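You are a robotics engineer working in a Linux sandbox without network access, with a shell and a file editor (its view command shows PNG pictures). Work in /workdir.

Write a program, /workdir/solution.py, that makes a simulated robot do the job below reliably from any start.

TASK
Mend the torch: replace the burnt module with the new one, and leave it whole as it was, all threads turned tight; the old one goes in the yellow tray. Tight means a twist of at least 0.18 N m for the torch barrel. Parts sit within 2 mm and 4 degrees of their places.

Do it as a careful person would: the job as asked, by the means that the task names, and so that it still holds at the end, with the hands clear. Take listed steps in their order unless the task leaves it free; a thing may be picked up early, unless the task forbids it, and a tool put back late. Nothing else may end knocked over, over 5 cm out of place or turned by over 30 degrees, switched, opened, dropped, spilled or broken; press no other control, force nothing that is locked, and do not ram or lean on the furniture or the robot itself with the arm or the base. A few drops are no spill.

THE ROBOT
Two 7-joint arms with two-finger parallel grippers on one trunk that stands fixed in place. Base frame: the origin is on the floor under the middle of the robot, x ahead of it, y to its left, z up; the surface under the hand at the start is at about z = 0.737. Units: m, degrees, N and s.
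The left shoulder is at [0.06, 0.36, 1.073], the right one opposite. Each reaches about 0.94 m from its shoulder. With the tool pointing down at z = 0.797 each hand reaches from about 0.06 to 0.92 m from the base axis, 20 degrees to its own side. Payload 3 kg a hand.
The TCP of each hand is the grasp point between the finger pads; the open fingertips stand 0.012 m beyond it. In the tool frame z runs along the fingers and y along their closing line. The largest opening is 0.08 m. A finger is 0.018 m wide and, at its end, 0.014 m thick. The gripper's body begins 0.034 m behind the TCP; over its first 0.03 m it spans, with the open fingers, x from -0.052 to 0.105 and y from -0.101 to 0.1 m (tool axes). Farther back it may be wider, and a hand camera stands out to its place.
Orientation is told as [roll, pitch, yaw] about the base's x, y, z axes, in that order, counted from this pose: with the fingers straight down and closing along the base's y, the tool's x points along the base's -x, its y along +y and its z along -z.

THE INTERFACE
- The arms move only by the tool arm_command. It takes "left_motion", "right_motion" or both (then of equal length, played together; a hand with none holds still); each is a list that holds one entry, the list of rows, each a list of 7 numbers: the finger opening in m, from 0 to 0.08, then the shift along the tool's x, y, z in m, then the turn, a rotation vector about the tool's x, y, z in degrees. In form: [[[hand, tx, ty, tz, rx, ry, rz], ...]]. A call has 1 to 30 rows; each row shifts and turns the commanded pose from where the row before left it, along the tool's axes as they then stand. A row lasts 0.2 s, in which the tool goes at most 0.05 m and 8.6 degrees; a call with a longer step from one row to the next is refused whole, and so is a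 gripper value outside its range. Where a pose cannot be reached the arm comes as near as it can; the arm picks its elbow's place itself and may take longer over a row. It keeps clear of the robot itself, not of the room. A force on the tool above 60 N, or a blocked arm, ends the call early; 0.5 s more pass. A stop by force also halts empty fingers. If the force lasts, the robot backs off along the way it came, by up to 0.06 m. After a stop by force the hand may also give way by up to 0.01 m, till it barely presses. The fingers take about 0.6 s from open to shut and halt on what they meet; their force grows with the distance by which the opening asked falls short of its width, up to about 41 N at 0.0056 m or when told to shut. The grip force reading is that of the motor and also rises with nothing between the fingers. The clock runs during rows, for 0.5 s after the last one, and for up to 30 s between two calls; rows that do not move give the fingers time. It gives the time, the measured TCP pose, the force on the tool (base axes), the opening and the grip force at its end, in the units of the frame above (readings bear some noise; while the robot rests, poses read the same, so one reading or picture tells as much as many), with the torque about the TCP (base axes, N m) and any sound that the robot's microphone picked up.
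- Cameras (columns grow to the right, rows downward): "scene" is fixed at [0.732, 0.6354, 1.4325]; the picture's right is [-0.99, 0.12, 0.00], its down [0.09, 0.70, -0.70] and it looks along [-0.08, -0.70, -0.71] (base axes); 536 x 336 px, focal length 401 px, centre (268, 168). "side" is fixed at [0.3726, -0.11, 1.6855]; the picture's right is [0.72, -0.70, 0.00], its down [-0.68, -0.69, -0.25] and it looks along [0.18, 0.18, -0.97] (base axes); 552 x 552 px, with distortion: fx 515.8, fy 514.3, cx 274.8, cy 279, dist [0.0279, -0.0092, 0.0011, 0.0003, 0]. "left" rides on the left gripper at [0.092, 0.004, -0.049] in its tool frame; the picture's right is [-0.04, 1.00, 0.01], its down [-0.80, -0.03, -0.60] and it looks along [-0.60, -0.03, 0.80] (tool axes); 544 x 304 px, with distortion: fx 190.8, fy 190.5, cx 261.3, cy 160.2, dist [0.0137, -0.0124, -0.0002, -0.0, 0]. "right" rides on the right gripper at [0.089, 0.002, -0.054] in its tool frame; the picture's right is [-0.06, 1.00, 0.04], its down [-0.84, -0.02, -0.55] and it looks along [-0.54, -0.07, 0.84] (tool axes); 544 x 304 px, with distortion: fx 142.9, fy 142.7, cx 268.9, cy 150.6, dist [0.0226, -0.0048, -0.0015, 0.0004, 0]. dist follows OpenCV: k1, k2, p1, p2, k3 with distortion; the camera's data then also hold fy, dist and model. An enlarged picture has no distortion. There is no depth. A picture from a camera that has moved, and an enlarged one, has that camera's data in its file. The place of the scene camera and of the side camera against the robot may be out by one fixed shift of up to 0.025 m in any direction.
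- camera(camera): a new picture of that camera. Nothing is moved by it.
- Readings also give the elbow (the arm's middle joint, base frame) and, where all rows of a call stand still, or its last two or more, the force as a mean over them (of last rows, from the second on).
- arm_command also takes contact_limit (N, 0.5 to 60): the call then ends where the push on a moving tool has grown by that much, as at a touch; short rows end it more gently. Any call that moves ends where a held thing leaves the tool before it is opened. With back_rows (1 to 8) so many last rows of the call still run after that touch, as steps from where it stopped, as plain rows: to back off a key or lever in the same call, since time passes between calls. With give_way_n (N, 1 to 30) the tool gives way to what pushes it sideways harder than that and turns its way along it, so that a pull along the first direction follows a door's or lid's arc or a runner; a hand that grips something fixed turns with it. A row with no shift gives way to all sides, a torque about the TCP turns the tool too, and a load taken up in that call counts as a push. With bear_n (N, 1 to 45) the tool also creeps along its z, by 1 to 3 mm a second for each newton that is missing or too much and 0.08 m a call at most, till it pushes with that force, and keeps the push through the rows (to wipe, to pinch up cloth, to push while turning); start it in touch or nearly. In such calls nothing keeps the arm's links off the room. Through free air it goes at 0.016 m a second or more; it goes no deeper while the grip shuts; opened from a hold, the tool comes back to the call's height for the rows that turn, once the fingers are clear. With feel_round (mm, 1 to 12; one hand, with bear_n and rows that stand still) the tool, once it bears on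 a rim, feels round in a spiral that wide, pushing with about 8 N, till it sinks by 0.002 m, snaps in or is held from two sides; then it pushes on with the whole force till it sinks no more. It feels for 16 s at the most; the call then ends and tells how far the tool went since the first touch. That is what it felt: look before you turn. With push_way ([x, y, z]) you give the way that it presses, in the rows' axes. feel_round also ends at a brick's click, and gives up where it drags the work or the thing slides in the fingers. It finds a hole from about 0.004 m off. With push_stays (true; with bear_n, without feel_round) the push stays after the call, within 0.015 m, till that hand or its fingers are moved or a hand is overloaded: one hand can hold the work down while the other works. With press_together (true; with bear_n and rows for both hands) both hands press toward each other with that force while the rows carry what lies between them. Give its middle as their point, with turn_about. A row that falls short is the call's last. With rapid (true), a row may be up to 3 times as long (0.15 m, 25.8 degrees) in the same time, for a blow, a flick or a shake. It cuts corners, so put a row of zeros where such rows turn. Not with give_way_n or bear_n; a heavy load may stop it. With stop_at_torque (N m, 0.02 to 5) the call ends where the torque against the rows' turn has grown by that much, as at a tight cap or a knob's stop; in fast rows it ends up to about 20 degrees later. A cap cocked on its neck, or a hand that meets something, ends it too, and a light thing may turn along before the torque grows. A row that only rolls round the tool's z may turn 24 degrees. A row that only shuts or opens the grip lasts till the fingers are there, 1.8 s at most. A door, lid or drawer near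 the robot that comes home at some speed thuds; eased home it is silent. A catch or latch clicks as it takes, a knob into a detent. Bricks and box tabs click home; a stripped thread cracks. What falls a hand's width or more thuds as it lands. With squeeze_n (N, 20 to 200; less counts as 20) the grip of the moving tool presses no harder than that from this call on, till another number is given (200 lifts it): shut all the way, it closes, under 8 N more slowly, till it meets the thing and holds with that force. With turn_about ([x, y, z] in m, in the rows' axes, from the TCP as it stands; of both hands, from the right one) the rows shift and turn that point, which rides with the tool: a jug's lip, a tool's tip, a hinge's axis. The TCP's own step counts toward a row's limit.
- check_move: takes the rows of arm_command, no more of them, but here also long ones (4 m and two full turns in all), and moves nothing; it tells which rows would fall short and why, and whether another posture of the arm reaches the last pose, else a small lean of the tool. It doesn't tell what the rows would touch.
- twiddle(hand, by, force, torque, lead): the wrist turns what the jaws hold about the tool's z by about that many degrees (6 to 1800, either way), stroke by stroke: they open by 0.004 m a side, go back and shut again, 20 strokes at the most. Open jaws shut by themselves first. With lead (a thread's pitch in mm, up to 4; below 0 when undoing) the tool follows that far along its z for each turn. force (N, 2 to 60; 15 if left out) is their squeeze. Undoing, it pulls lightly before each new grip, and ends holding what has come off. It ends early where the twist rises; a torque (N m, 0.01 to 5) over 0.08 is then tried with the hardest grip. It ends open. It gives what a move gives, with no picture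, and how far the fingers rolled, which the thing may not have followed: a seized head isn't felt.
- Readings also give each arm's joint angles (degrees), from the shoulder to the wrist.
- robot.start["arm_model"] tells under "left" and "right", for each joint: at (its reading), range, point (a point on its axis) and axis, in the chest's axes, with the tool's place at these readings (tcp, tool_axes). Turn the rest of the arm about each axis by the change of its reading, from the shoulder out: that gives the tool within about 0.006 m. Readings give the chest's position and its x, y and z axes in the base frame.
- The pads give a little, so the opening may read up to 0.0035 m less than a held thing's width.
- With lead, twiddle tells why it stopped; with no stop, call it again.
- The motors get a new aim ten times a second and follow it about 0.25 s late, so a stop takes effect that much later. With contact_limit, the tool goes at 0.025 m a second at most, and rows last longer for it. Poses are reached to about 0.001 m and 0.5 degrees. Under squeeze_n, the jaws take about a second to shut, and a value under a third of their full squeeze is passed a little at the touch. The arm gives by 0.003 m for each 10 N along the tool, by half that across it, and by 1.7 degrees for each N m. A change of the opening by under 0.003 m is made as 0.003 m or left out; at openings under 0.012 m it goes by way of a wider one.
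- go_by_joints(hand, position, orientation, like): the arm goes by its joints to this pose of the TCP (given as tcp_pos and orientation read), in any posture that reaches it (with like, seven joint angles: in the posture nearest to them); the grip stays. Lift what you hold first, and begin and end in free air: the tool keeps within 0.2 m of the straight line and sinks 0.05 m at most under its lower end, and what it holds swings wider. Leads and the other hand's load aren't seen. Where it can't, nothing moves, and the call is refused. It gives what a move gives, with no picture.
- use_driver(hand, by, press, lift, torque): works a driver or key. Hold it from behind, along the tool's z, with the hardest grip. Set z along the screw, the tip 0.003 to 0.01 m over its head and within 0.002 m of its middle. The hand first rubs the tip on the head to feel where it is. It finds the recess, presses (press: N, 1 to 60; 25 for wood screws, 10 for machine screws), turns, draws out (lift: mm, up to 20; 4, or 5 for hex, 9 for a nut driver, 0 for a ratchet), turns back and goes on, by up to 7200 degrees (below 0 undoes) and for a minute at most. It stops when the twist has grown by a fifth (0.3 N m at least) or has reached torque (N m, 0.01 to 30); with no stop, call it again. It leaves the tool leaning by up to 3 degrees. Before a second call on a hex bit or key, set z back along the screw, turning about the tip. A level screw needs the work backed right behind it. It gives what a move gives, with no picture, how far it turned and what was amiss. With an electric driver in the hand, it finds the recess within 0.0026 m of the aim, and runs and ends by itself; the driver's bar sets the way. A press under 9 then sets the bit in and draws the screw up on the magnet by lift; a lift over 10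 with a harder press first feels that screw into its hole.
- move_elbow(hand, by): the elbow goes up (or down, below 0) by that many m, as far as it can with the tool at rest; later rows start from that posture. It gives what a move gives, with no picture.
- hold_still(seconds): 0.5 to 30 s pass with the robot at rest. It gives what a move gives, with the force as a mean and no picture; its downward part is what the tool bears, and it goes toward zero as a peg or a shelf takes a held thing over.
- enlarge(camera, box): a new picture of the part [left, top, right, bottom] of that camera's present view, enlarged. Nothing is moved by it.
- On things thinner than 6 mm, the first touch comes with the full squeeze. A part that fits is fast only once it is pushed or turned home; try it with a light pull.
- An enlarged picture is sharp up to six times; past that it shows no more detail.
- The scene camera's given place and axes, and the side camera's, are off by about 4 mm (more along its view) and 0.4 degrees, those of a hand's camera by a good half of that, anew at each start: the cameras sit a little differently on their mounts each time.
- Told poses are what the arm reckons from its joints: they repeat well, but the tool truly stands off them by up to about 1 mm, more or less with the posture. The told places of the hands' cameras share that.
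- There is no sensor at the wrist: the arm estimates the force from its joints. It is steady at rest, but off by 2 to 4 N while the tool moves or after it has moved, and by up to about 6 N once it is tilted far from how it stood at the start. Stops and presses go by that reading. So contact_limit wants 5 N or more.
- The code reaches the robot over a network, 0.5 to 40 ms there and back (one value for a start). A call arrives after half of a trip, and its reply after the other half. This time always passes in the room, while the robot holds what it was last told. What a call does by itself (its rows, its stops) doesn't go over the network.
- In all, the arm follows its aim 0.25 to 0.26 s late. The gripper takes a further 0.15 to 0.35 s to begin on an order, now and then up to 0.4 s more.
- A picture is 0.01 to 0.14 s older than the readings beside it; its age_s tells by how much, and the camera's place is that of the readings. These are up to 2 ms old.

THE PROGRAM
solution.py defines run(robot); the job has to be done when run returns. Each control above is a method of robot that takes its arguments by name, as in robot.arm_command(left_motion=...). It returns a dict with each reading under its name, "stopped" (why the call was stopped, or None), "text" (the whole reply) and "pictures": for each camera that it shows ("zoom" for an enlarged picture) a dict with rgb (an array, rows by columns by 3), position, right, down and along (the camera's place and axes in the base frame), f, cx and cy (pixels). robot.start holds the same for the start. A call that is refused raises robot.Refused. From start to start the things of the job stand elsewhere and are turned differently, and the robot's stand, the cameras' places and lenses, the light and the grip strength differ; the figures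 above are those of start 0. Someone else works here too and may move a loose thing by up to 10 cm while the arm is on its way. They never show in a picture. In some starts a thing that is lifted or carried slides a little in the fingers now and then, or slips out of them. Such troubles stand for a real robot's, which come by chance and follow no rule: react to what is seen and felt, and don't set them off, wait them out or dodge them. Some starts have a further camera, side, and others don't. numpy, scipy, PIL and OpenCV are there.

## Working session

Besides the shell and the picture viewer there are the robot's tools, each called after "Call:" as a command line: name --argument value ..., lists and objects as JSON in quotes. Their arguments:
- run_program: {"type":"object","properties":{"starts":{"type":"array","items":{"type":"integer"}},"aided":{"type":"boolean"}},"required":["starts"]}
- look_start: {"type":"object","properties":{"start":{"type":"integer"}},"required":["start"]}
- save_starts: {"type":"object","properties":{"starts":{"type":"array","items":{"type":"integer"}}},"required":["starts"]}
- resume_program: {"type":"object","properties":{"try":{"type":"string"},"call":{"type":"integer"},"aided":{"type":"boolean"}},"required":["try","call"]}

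Start 0 reads:
clock: 0.0
left_tcp_pos: [0.5988, 0.3469, 1.0006]
left_orientation: [0.0, 0.0, 0.0]
left_wrist_force: [0.0, 0.0, 0.0]
left_moment: [0.0, 0.0, 0.0]
left_grip_width: 0.08
left_finger_force: 0.0
left_joint angles: [1.3, 3.2, 0.1, 125.7, 0.0, 51.1, 1.4]
left_elbow: [0.1601, 0.358, 1.3841]
right_tcp_pos: [0.6496, -0.2048, 1.0938]
right_orientation: [0.0, 0.0, 0.0]
right_wrist_force: [0.0, 0.0, 0.0]
right_moment: [0.0, 0.0, 0.0]
right_grip_width: 0.08
right_finger_force: 0.1
right_joint angles: [10.5, 9.9, 4.6, 102.5, -0.8, 67.6, 15.3]
right_elbow: [0.1921, -0.329, 1.3699]
chest position: [-0.0001, 0.0, 1.073]
chest axes: [[1.0, -0.0003, 0.0], [0.0003, 1.0, 0.0], [0.0, 0.0, 1.0]]
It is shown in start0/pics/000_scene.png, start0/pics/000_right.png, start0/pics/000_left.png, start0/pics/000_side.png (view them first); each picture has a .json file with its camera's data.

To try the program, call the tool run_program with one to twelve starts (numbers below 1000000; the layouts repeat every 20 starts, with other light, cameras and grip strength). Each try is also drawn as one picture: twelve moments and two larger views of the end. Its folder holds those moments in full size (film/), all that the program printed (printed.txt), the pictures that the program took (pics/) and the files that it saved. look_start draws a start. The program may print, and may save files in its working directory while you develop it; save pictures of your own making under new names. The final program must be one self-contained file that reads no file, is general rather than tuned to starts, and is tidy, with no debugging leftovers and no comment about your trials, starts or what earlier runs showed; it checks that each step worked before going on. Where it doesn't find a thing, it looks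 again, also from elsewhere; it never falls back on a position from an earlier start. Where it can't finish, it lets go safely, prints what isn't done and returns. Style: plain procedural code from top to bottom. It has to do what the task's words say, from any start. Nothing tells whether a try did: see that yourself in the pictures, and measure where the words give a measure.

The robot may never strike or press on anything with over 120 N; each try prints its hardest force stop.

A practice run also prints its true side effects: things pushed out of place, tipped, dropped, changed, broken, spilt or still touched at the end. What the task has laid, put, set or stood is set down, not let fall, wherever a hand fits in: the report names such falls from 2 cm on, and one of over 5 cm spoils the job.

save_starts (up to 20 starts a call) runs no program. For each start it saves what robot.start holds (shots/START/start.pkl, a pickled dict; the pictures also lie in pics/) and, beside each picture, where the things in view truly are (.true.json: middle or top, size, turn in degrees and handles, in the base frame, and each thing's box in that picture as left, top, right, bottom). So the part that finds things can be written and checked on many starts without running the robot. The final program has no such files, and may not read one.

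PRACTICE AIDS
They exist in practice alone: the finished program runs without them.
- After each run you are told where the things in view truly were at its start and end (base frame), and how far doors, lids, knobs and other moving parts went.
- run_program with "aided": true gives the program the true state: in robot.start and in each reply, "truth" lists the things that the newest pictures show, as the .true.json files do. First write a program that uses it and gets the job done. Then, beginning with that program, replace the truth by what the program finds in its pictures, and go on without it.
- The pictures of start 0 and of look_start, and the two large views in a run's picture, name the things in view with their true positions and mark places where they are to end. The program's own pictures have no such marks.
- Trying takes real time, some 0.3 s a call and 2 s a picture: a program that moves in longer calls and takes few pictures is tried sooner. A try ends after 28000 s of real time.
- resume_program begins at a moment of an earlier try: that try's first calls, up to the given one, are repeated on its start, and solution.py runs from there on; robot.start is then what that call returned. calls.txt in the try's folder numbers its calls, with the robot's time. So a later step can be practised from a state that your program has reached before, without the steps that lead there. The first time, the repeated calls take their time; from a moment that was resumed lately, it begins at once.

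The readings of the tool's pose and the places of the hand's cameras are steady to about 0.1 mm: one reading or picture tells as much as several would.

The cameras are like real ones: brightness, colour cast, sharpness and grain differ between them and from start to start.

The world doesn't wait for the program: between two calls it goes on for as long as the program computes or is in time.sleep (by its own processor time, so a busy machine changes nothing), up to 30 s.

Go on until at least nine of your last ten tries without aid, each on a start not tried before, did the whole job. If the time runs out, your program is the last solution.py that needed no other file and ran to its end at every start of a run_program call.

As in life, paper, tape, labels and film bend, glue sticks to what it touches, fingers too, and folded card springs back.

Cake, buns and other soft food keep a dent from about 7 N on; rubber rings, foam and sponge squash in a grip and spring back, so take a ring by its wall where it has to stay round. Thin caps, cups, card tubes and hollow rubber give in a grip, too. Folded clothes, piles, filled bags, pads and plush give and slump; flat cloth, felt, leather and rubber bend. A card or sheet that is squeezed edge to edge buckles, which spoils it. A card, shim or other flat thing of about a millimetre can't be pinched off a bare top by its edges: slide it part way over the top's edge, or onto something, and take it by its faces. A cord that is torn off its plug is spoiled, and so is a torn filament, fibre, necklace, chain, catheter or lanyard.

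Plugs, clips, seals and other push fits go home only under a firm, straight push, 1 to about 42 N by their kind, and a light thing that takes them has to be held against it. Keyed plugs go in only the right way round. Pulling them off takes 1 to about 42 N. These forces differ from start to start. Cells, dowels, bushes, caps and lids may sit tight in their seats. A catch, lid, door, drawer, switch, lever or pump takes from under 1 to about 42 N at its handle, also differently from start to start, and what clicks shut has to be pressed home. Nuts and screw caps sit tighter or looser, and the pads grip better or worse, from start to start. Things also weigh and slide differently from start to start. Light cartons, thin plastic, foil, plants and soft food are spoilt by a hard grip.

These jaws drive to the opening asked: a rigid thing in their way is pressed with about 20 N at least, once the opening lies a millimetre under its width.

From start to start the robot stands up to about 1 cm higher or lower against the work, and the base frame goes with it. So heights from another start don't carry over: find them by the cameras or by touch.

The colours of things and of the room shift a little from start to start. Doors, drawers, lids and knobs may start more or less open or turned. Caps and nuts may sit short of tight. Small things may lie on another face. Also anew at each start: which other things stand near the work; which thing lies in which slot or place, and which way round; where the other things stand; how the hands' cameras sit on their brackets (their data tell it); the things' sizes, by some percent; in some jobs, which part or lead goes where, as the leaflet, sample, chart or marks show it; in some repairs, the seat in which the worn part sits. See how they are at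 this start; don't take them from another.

```bash
cd /workdir && ls -laR . | head -50 && cat start0/pics/*.json
```

```text
.:
total 16
drwxr-xr-x  4 agent agent 4096 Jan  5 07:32 .
drwxr-xr-x 22 root  root  4096 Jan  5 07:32 ..
drwxr-xr-x  2 agent agent 4096 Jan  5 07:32 pics
drwxr-xr-x  3 agent agent 4096 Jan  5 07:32 start0

./pics:
total 8
drwxr-xr-x 2 agent agent 4096 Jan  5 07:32 .
drwxr-xr-x 4 agent agent 4096 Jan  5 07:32 ..

./start0:
total 12
drwxr-xr-x 3 agent agent 4096 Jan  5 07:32 .
drwxr-xr-x 4 agent agent 4096 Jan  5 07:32 ..
drwxr-xr-x 2 agent agent 4096 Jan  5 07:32 pics

./start0/pics:
total 1212
drwxr-xr-x 2 agent agent   4096 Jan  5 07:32 .
drwxr-xr-x 3 agent agent   4096 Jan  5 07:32 ..
-rw-r--r-- 1 agent agent    275 Jan  1  1970 000_left.json
-rw-r--r-- 1 agent agent 266172 Jan  1  1970 000_left.png
-rw-r--r-- 1 agent agent    279 Jan  1  1970 000_right.json
-rw-r--r-- 1 agent agent 228728 Jan  1  1970 000_right.png
-rw-r--r-- 1 agent agent    197 Jan  1  1970 000_scene.json
-rw-r--r-- 1 agent agent 258522 Jan  1  1970 000_scene.png
-rw-r--r-- 1 agent agent    273 Jan  1  1970 000_side.json
-rw-r--r-- 1 agent agent 454881 Jan  1  1970 000_side.png
{"position": [0.5073, 0.3517, 1.05], "right": [0.0436, 0.9991, -0.0064], "down": [0.8016, -0.0311, 0.5971], "along": [0.5963, -0.0311, -0.8021], "f": 190.8, "cx": 261.3, "cy": 160.2, "fy": 190.5, "dist": [0.0137, -0.0124, -0.0002, -0.0, 0], "model": "radial", "age_s": 0.019}{"position": [0.5618, -0.2019, 1.1476], "right": [0.0559, 0.9976, -0.0423], "down": [0.8373, -0.0237, 0.5461], "along": [0.5438, -0.066, -0.8367], "f": 142.9, "cx": 268.9, "cy": 150.6, "fy": 142.7, "dist": [0.0226, -0.0048, -0.0015, 0.0004, 0], "model": "radial", "age_s": 0.039}{"position": [0.732, 0.6354, 1.4325], "right": [-0.9927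, 0.1202, 0.0], "down": [0.0853, 0.7043, -0.7048], "along": [-0.0848, -0.6997, -0.7094], "f": 401.1, "cx": 268.0, "cy": 168.0, "age_s": 0.035}{"position": [0.3726, -0.11, 1.6855], "right": [0.7163, -0.6978, 0.0], "down": [-0.6754, -0.6933, -0.2512], "along": [0.1753, 0.18, -0.9679], "f": 515.8, "cx": 274.8, "cy": 279.0, "fy": 514.3, "dist": [0.0279, -0.0092, 0.0011, 0.0003, 0], "model": "radial", "age_s": 0.025}
```

View /workdir/start0/pics/000_scene.png

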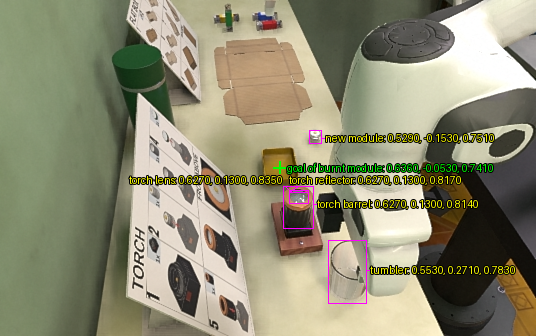

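View /workdir/start0/pics/000_right.png

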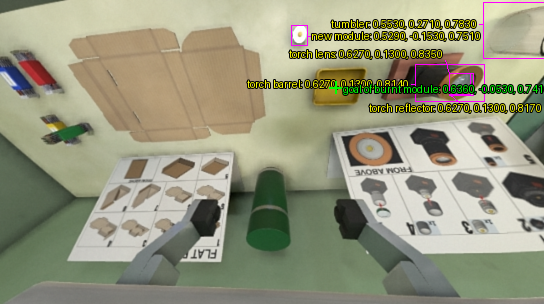

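View /workdir/start0/pics/000_left.png

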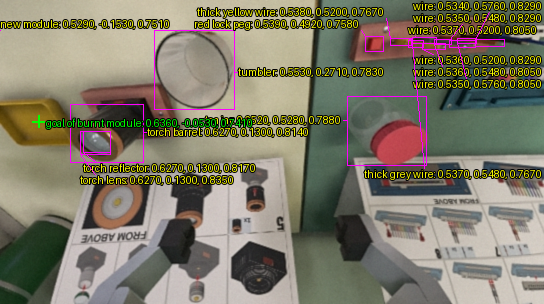

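View /workdir/start0/pics/000_side.png

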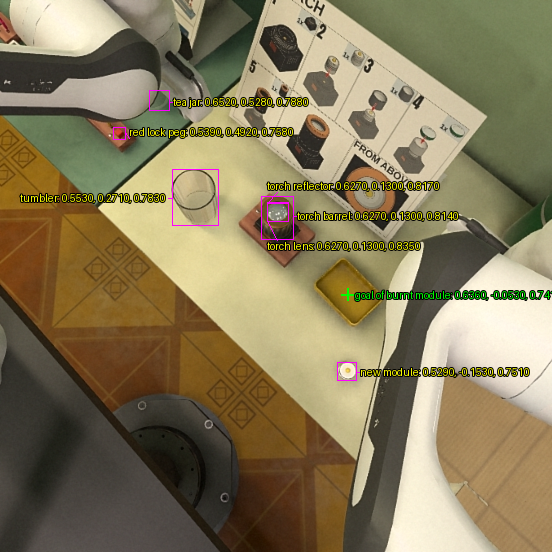

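Call:
save_starts --starts '[0,1,2,3,4,5,6,7,8,9,10,11,12,13,14,15,16,17,18,19]'

```text
shots/0: start.pkl, pics/000_scene.true.json, pics/000_right.true.json, pics/000_left.true.json, pics/000_side.true.json
shots/1: start.pkl, pics/000_scene.true.json, pics/000_right.true.json, pics/000_left.true.json, pics/000_side.true.json
shots/2: start.pkl, pics/000_scene.true.json, pics/000_right.true.json, pics/000_left.true.json, pics/000_side.true.json
shots/3: start.pkl, pics/000_scene.true.json, pics/000_right.true.json, pics/000_left.true.json, pics/000_side.true.json
shots/4: start.pkl, pics/000_scene.true.json, pics/000_right.true.json, pics/000_left.true.json, pics/000_side.true.json
shots/5: start.pkl, pics/000_scene.true.json, pics/000_right.true.json, pics/000_left.true.json, pics/000_side.true.json
shots/6: start.pkl, pics/000_scene.true.json, pics/000_right.true.json, pics/000_left.true.json, pics/000_side.true.json
shots/7: start.pkl, pics/000_scene.true.json, pics/000_right.true.json, pics/000_left.true.json, pics/000_side.true.json
shots/8: start.pkl, pics/000_scene.true.json, pics/000_right.true.json, pics/000_left.true.json, pics/000_side.true.json
shots/9: start.pkl, pics/000_scene.true.json, pics/000_right.true.json, pics/000_left.true.json, pics/000_side.true.json
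shots/10: start.pkl, pics/000_scene.true.json, pics/000_right.true.json, pics/000_left.true.json, pics/000_side.true.json
shots/11: start.pkl, pics/000_scene.true.json, pics/000_right.true.json, pics/000_left.true.json, pics/000_side.true.json
shots/12: start.pkl, pics/000_scene.true.json, pics/000_right.true.json, pics/000_left.true.json, pics/000_side.true.json
shots/13: start.pkl, pics/000_scene.true.json, pics/000_right.true.json, pics/000_left.true.json, pics/000_side.true.json
shots/14: start.pkl, pics/000_scene.true.json, pics/000_right.true.json, pics/000_left.true.json, pics/000_side.true.json
shots/15: start.pkl, pics/000_scene.true.json, pics/000_right.true.json, pics/000_left.true.json, pics/000_side.true.json
shots/16: start.pkl, pics/000_scene.true.json, pics/000_right.true.json, pics/000_left.true.json, pics/000_side.true.json
shots/17: start.pkl, pics/000_scene.true.json, pics/000_right.true.json, pics/000_left.true.json, pics/000_side.true.json
shots/18: start.pkl, pics/000_scene.true.json, pics/000_right.true.json, pics/000_left.true.json, pics/000_side.true.json
shots/19: start.pkl, pics/000_scene.true.json, pics/000_right.true.json, pics/000_left.true.json, pics/000_side.true.json
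```

```bash
cd /workdir && ls -R . | head -60; nproc; free -g; python3 -c "import cv2, scipy, numpy; print(cv2.__version__, scipy.__version__, numpy.__version__)"; python3 --version; pip list 2>/dev/null
```

```text
.:
pics
shots
start0

./pics:

./shots:
0
1
10
11
12
13
14
15
16
17
18
19
2
3
4
5
6
7
8
9

./shots/0:
pics
start.pkl

./shots/0/pics:
000_left.json
000_left.png
000_left.true.json
000_right.json
000_right.png
000_right.true.json
000_scene.json
000_scene.png
000_scene.true.json
000_side.json
000_side.png
000_side.true.json

./shots/1:
pics
start.pkl

./shots/1/pics:
000_left.json
000_left.png
000_left.true.json
000_right.json
000_right.png
000_right.true.json
000_scene.json
000_scene.png
2
               total        used        free      shared  buff/cache   available
Mem:               3           0           3           0           0           3
Swap:              0           0           0
4.12.0 1.16.1 2.3.5
Python 3.13.15
```

```bash
cd /workdir && cat shots/0/pics/000_scene.true.json; echo; python3 -c "
import pickle
s=pickle.load(open('shots/0/start.pkl','rb'))
for k,v in s.items():
    if k=='pictures':
        for c,p in v.items(): print(c,{a:(b if a!='rgb' else b.shape) for a,b in p.items()})
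    else: print(k,':',v)
"
```

```text
{"time_s": 0.0, "things": [{"name": "new module", "centre": [0.529, -0.153, 0.751], "size": [0.03, 0.03, 0.029], "yaw": -42.0, "tilt": 0, "foot_top_z": [0.737, 0.766], "box": [309, 130, 321, 143]}, {"name": "torch reflector", "centre": [0.627, 0.13, 0.817], "size": [0.043, 0.043, 0.029], "yaw": -88.0, "tilt": 0, "foot_top_z": [0.803, 0.832], "box": [289, 192, 308, 203]}, {"name": "torch lens", "centre": [0.627, 0.13, 0.835], "size": [0.043, 0.043, 0.019], "yaw": -88.0, "tilt": 0, "foot_top_z": [0.825, 0.844], "box": [289, 190, 308, 203]}, {"name": "torch barrel", "centre": [0.627, 0.13, 0.814], "size": [0.058, 0.058, 0.063], "yaw": 71.0, "tilt": 0, "foot_top_z": [0.782, 0.845], "box": [283, 186, 313, 228]}, {"name": "yellow tray", "top": [0.636, -0.053, 0.741], "size": [0.101, 0.073], "yaw": -92.0}, {"name": "tumbler", "centre": [0.553, 0.271, 0.783], "size": [0.08, 0.078, 0.092], "yaw": 91.0, "tilt": 0, "foot_top_z": [0.737, 0.829], "box": [328, 240, 366, 303]}, {"name": "wire", "centre": [0.536, 0.52, 0.829], "moves": "turns", "axis": [0.03, -1.0, 0.0], "pivot": [0.536, 0.52, 0.816], "now": 0.0, "shut_open": [0.0, 80.0]}, {"name": "wire", "centre": [0.537, 0.52, 0.805], "moves": "turns", "axis": [1.0, 0.03, 0.03], "pivot": [0.537, 0.52, 0.793], "now": -0.0, "shut_open": [0.0, 80.0]}, {"name": "wire", "centre": [0.535, 0.548, 0.829], "moves": "turns", "axis": [0.03, -1.0, 0.0], "pivot": [0.535, 0.548, 0.816], "now": 0.0, "shut_open": [0.0, 80.0]}, {"name": "red lock peg", "centre": [0.539, 0.492, 0.758], "size": [0.014, 0.014, 0.03], "yaw": -88.0, "tilt": 0, "foot_top_z": [0.743, 0.773]}, {"name": "tea jar", "centre": [0.652, 0.528, 0.788], "size": [0.072, 0.072, 0.101], "yaw": -178.0, "tilt": 0, "foot_top_z": [0.737, 0.838]}, {"name":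 "wire", "centre": [0.536, 0.548, 0.805], "moves": "turns", "axis": [1.0, 0.03, 0.03], "pivot": [0.536, 0.548, 0.793], "now": -0.0, "shut_open": [0.0, 80.0]}, {"name": "wire", "centre": [0.534, 0.576, 0.829], "moves": "turns", "axis": [0.03, -1.0, 0.0], "pivot": [0.534, 0.576, 0.816], "now": 0.0, "shut_open": [0.0, 80.0]}, {"name": "thick yellow wire", "centre": [0.538, 0.52, 0.767], "size": [0.008, 0.005, 0.052], "yaw": -88.0, "tilt": 2, "foot_top_z": [0.741, 0.793]}, {"name": "wire", "centre": [0.535, 0.576, 0.805], "moves": "turns", "axis": [1.0, 0.03, 0.03], "pivot": [0.535, 0.576, 0.793], "now": -0.0, "shut_open": [0.0, 80.0]}, {"name": "thick grey wire", "centre": [0.537, 0.548, 0.767], "size": [0.008, 0.005, 0.052], "yaw": -88.0, "tilt": 2, "foot_top_z": [0.741, 0.793]}]}
stopped : None
text : clock: 0.0
left_tcp_pos: [0.5988, 0.3469, 1.0006]
left_orientation: [0.0, 0.0, 0.0]
left_wrist_force: [0.0, 0.0, 0.0]
left_moment: [0.0, 0.0, 0.0]
left_grip_width: 0.08
left_finger_force: 0.0
left_joint angles: [1.3, 3.2, 0.1, 125.7, 0.0, 51.1, 1.4]
left_elbow: [0.1601, 0.358, 1.3841]
right_tcp_pos: [0.6496, -0.2048, 1.0938]
right_orientation: [0.0, 0.0, 0.0]
right_wrist_force: [0.0, 0.0, 0.0]
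right_moment: [0.0, 0.0, 0.0]
right_grip_width: 0.08
right_finger_force: 0.1
right_joint angles: [10.5, 9.9, 4.6, 102.5, -0.8, 67.6, 15.3]
right_elbow: [0.1921, -0.329, 1.3699]
chest position: [-0.0001, 0.0, 1.073]
chest axes: [[1.0, -0.0003, 0.0], [0.0003, 1.0, 0.0], [0.0, 0.0, 1.0]]
clock : 0.0
left_tcp_pos : [0.5988, 0.3469, 1.0006]
left_orientation : [0.0, 0.0, 0.0]
left_wrist_force : [0.0, 0.0, 0.0]
left_moment : [0.0, 0.0, 0.0]
left_grip_width : 0.08
left_finger_force : 0.0
left_joint angles : [1.3, 3.2, 0.1, 125.7, 0.0, 51.1, 1.4]
left_elbow : [0.1601, 0.358, 1.3841]
right_tcp_pos : [0.6496, -0.2048, 1.0938]
right_orientation : [0.0, 0.0, 0.0]
right_wrist_force : [0.0, 0.0, 0.0]
right_moment : [0.0, 0.0, 0.0]
right_grip_width : 0.08
right_finger_force : 0.1
right_joint angles : [10.5, 9.9, 4.6, 102.5, -0.8, 67.6, 15.3]
right_elbow : [0.1921, -0.329, 1.3699]
chest position : [-0.0001, 0.0, 1.073]
chest axes : [[1.0, -0.0003, 0.0], [0.0003, 1.0, 0.0], [0.0, 0.0, 1.0]]
scene {'position': array([0.732 , 0.6354, 1.4325]), 'right': array([-0.9927,  0.1202,  0.    ]), 'down': array([ 0.0853,  0.7043, -0.7048]), 'along': array([-0.0848, -0.6997, -0.7094]), 'f': 401.1, 'cx': 268.0, 'cy': 168.0, 'age_s': 0.035, 'rgb': (336, 536, 3)}
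right {'position': array([ 0.5618, -0.2019,  1.1476]), 'right': array([ 0.0559,  0.9976, -0.0423]), 'down': array([ 0.8373, -0.0237,  0.5461]), 'along': array([ 0.5438, -0.066 , -0.8367]), 'f': 142.9, 'cx': 268.9, 'cy': 150.6, 'fy': 142.7, 'dist': array([ 0.0226, -0.0048, -0.0015,  0.0004,  0.    ]), 'model': 'radial', 'age_s': 0.039, 'rgb': (304, 544, 3)}
left {'position': array([0.5073, 0.3517, 1.05  ]), 'right': array([ 0.0436,  0.9991, -0.0064]), 'down': array([ 0.8016, -0.0311,  0.5971]), 'along': array([ 0.5963, -0.0311, -0.8021]), 'f': 190.8, 'cx': 261.3, 'cy': 160.2, 'fy': 190.5, 'dist': array([ 0.0137, -0.0124, -0.0002, -0.    ,  0.    ]), 'model': 'radial', 'age_s': 0.019, 'rgb': (304, 544, 3)}
side {'position': array([ 0.3726, -0.11  ,  1.6855]), 'right': array([ 0.7163, -0.6978,  0.    ]), 'down': array([-0.6754, -0.6933, -0.2512]), 'along': array([ 0.1753,  0.18  , -0.9679]), 'f': 515.8, 'cx': 274.8, 'cy': 279.0, 'fy': 514.3, 'dist': array([ 0.0279, -0.0092,  0.0011,  0.0003,  0.    ]), 'model': 'radial', 'age_s': 0.025, 'rgb': (552, 552, 3)}
arm_model : {'left': {'at': [1.3, 3.16, 0.08, 125.66, -0.03, 51.13, 1.37], 'range': [[-164.0, 164.0], [-99.0, 99.0], [-164.0, 164.0], [6.0, 174.0], [-164.0, 164.0], [-33.0, 179.0], [-209.0, 119.0]], 'point': [[0.06, 0.36, 0.0], [0.06, 0.36, 0.0], [0.0774, 0.3596, 0.3155], [0.1598, 0.3576, 0.311], [0.5106, 0.3491, 0.1345], [0.5106, 0.3491, 0.1345], [0.5986, 0.347, 0.0276]], 'axis': [[0.0, 0.0, -1.0], [0.0227, 0.9997, 0.0], [-0.0551, 0.0013, -0.9985], [0.0242, 0.9997, -0.0001], [-0.7789, 0.0189, 0.6269], [0.0245, 0.9997, 0.0003], [-0.0008, -0.0003, 1.0]], 'slides': [False, False, False, False, False, False, False], 'tcp': [0.5987, 0.347, -0.0724], 'tool_axes': [[-1.0, 0.0005, -0.0008], [0.0005, 1.0, 0.0003], [0.0008, 0.0003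, -1.0]]}, 'right': {'at': [10.49, 9.87, 4.58, 102.49, -0.82, 67.64, 15.34], 'range': [[-164.0, 164.0], [-99.0, 99.0], [-164.0, 164.0], [6.0, 174.0], [-164.0, 164.0], [-33.0, 179.0], [-209.0, 119.0]], 'point': [[0.06, -0.36, 0.0], [0.06, -0.36, 0.0], [0.1132, -0.3501, 0.3113], [0.1917, -0.3289, 0.2972], [0.5648, -0.228, 0.2277], [0.5648, -0.228, 0.2277], [0.6498, -0.2047, 0.1208]], 'axis': [[0.0, 0.0, 1.0], [-0.182, 0.9833, 0.0], [0.1685, 0.0312, 0.9852], [-0.2588, 0.9658, 0.0137], [0.8922, 0.2444, -0.3797], [-0.2641, 0.9645, 0.0004], [0.0005, 0.0005, -1.0]], 'slides': [False, False, False, False, False, False, False], 'tcp': [0.6498, -0.2046, 0.0208], 'tool_axes': [[-1.0, 0.0005, -0.0005], [0.0005, 1.0, 0.0005], [0.0005, 0.0005, -1.0]]}}
```

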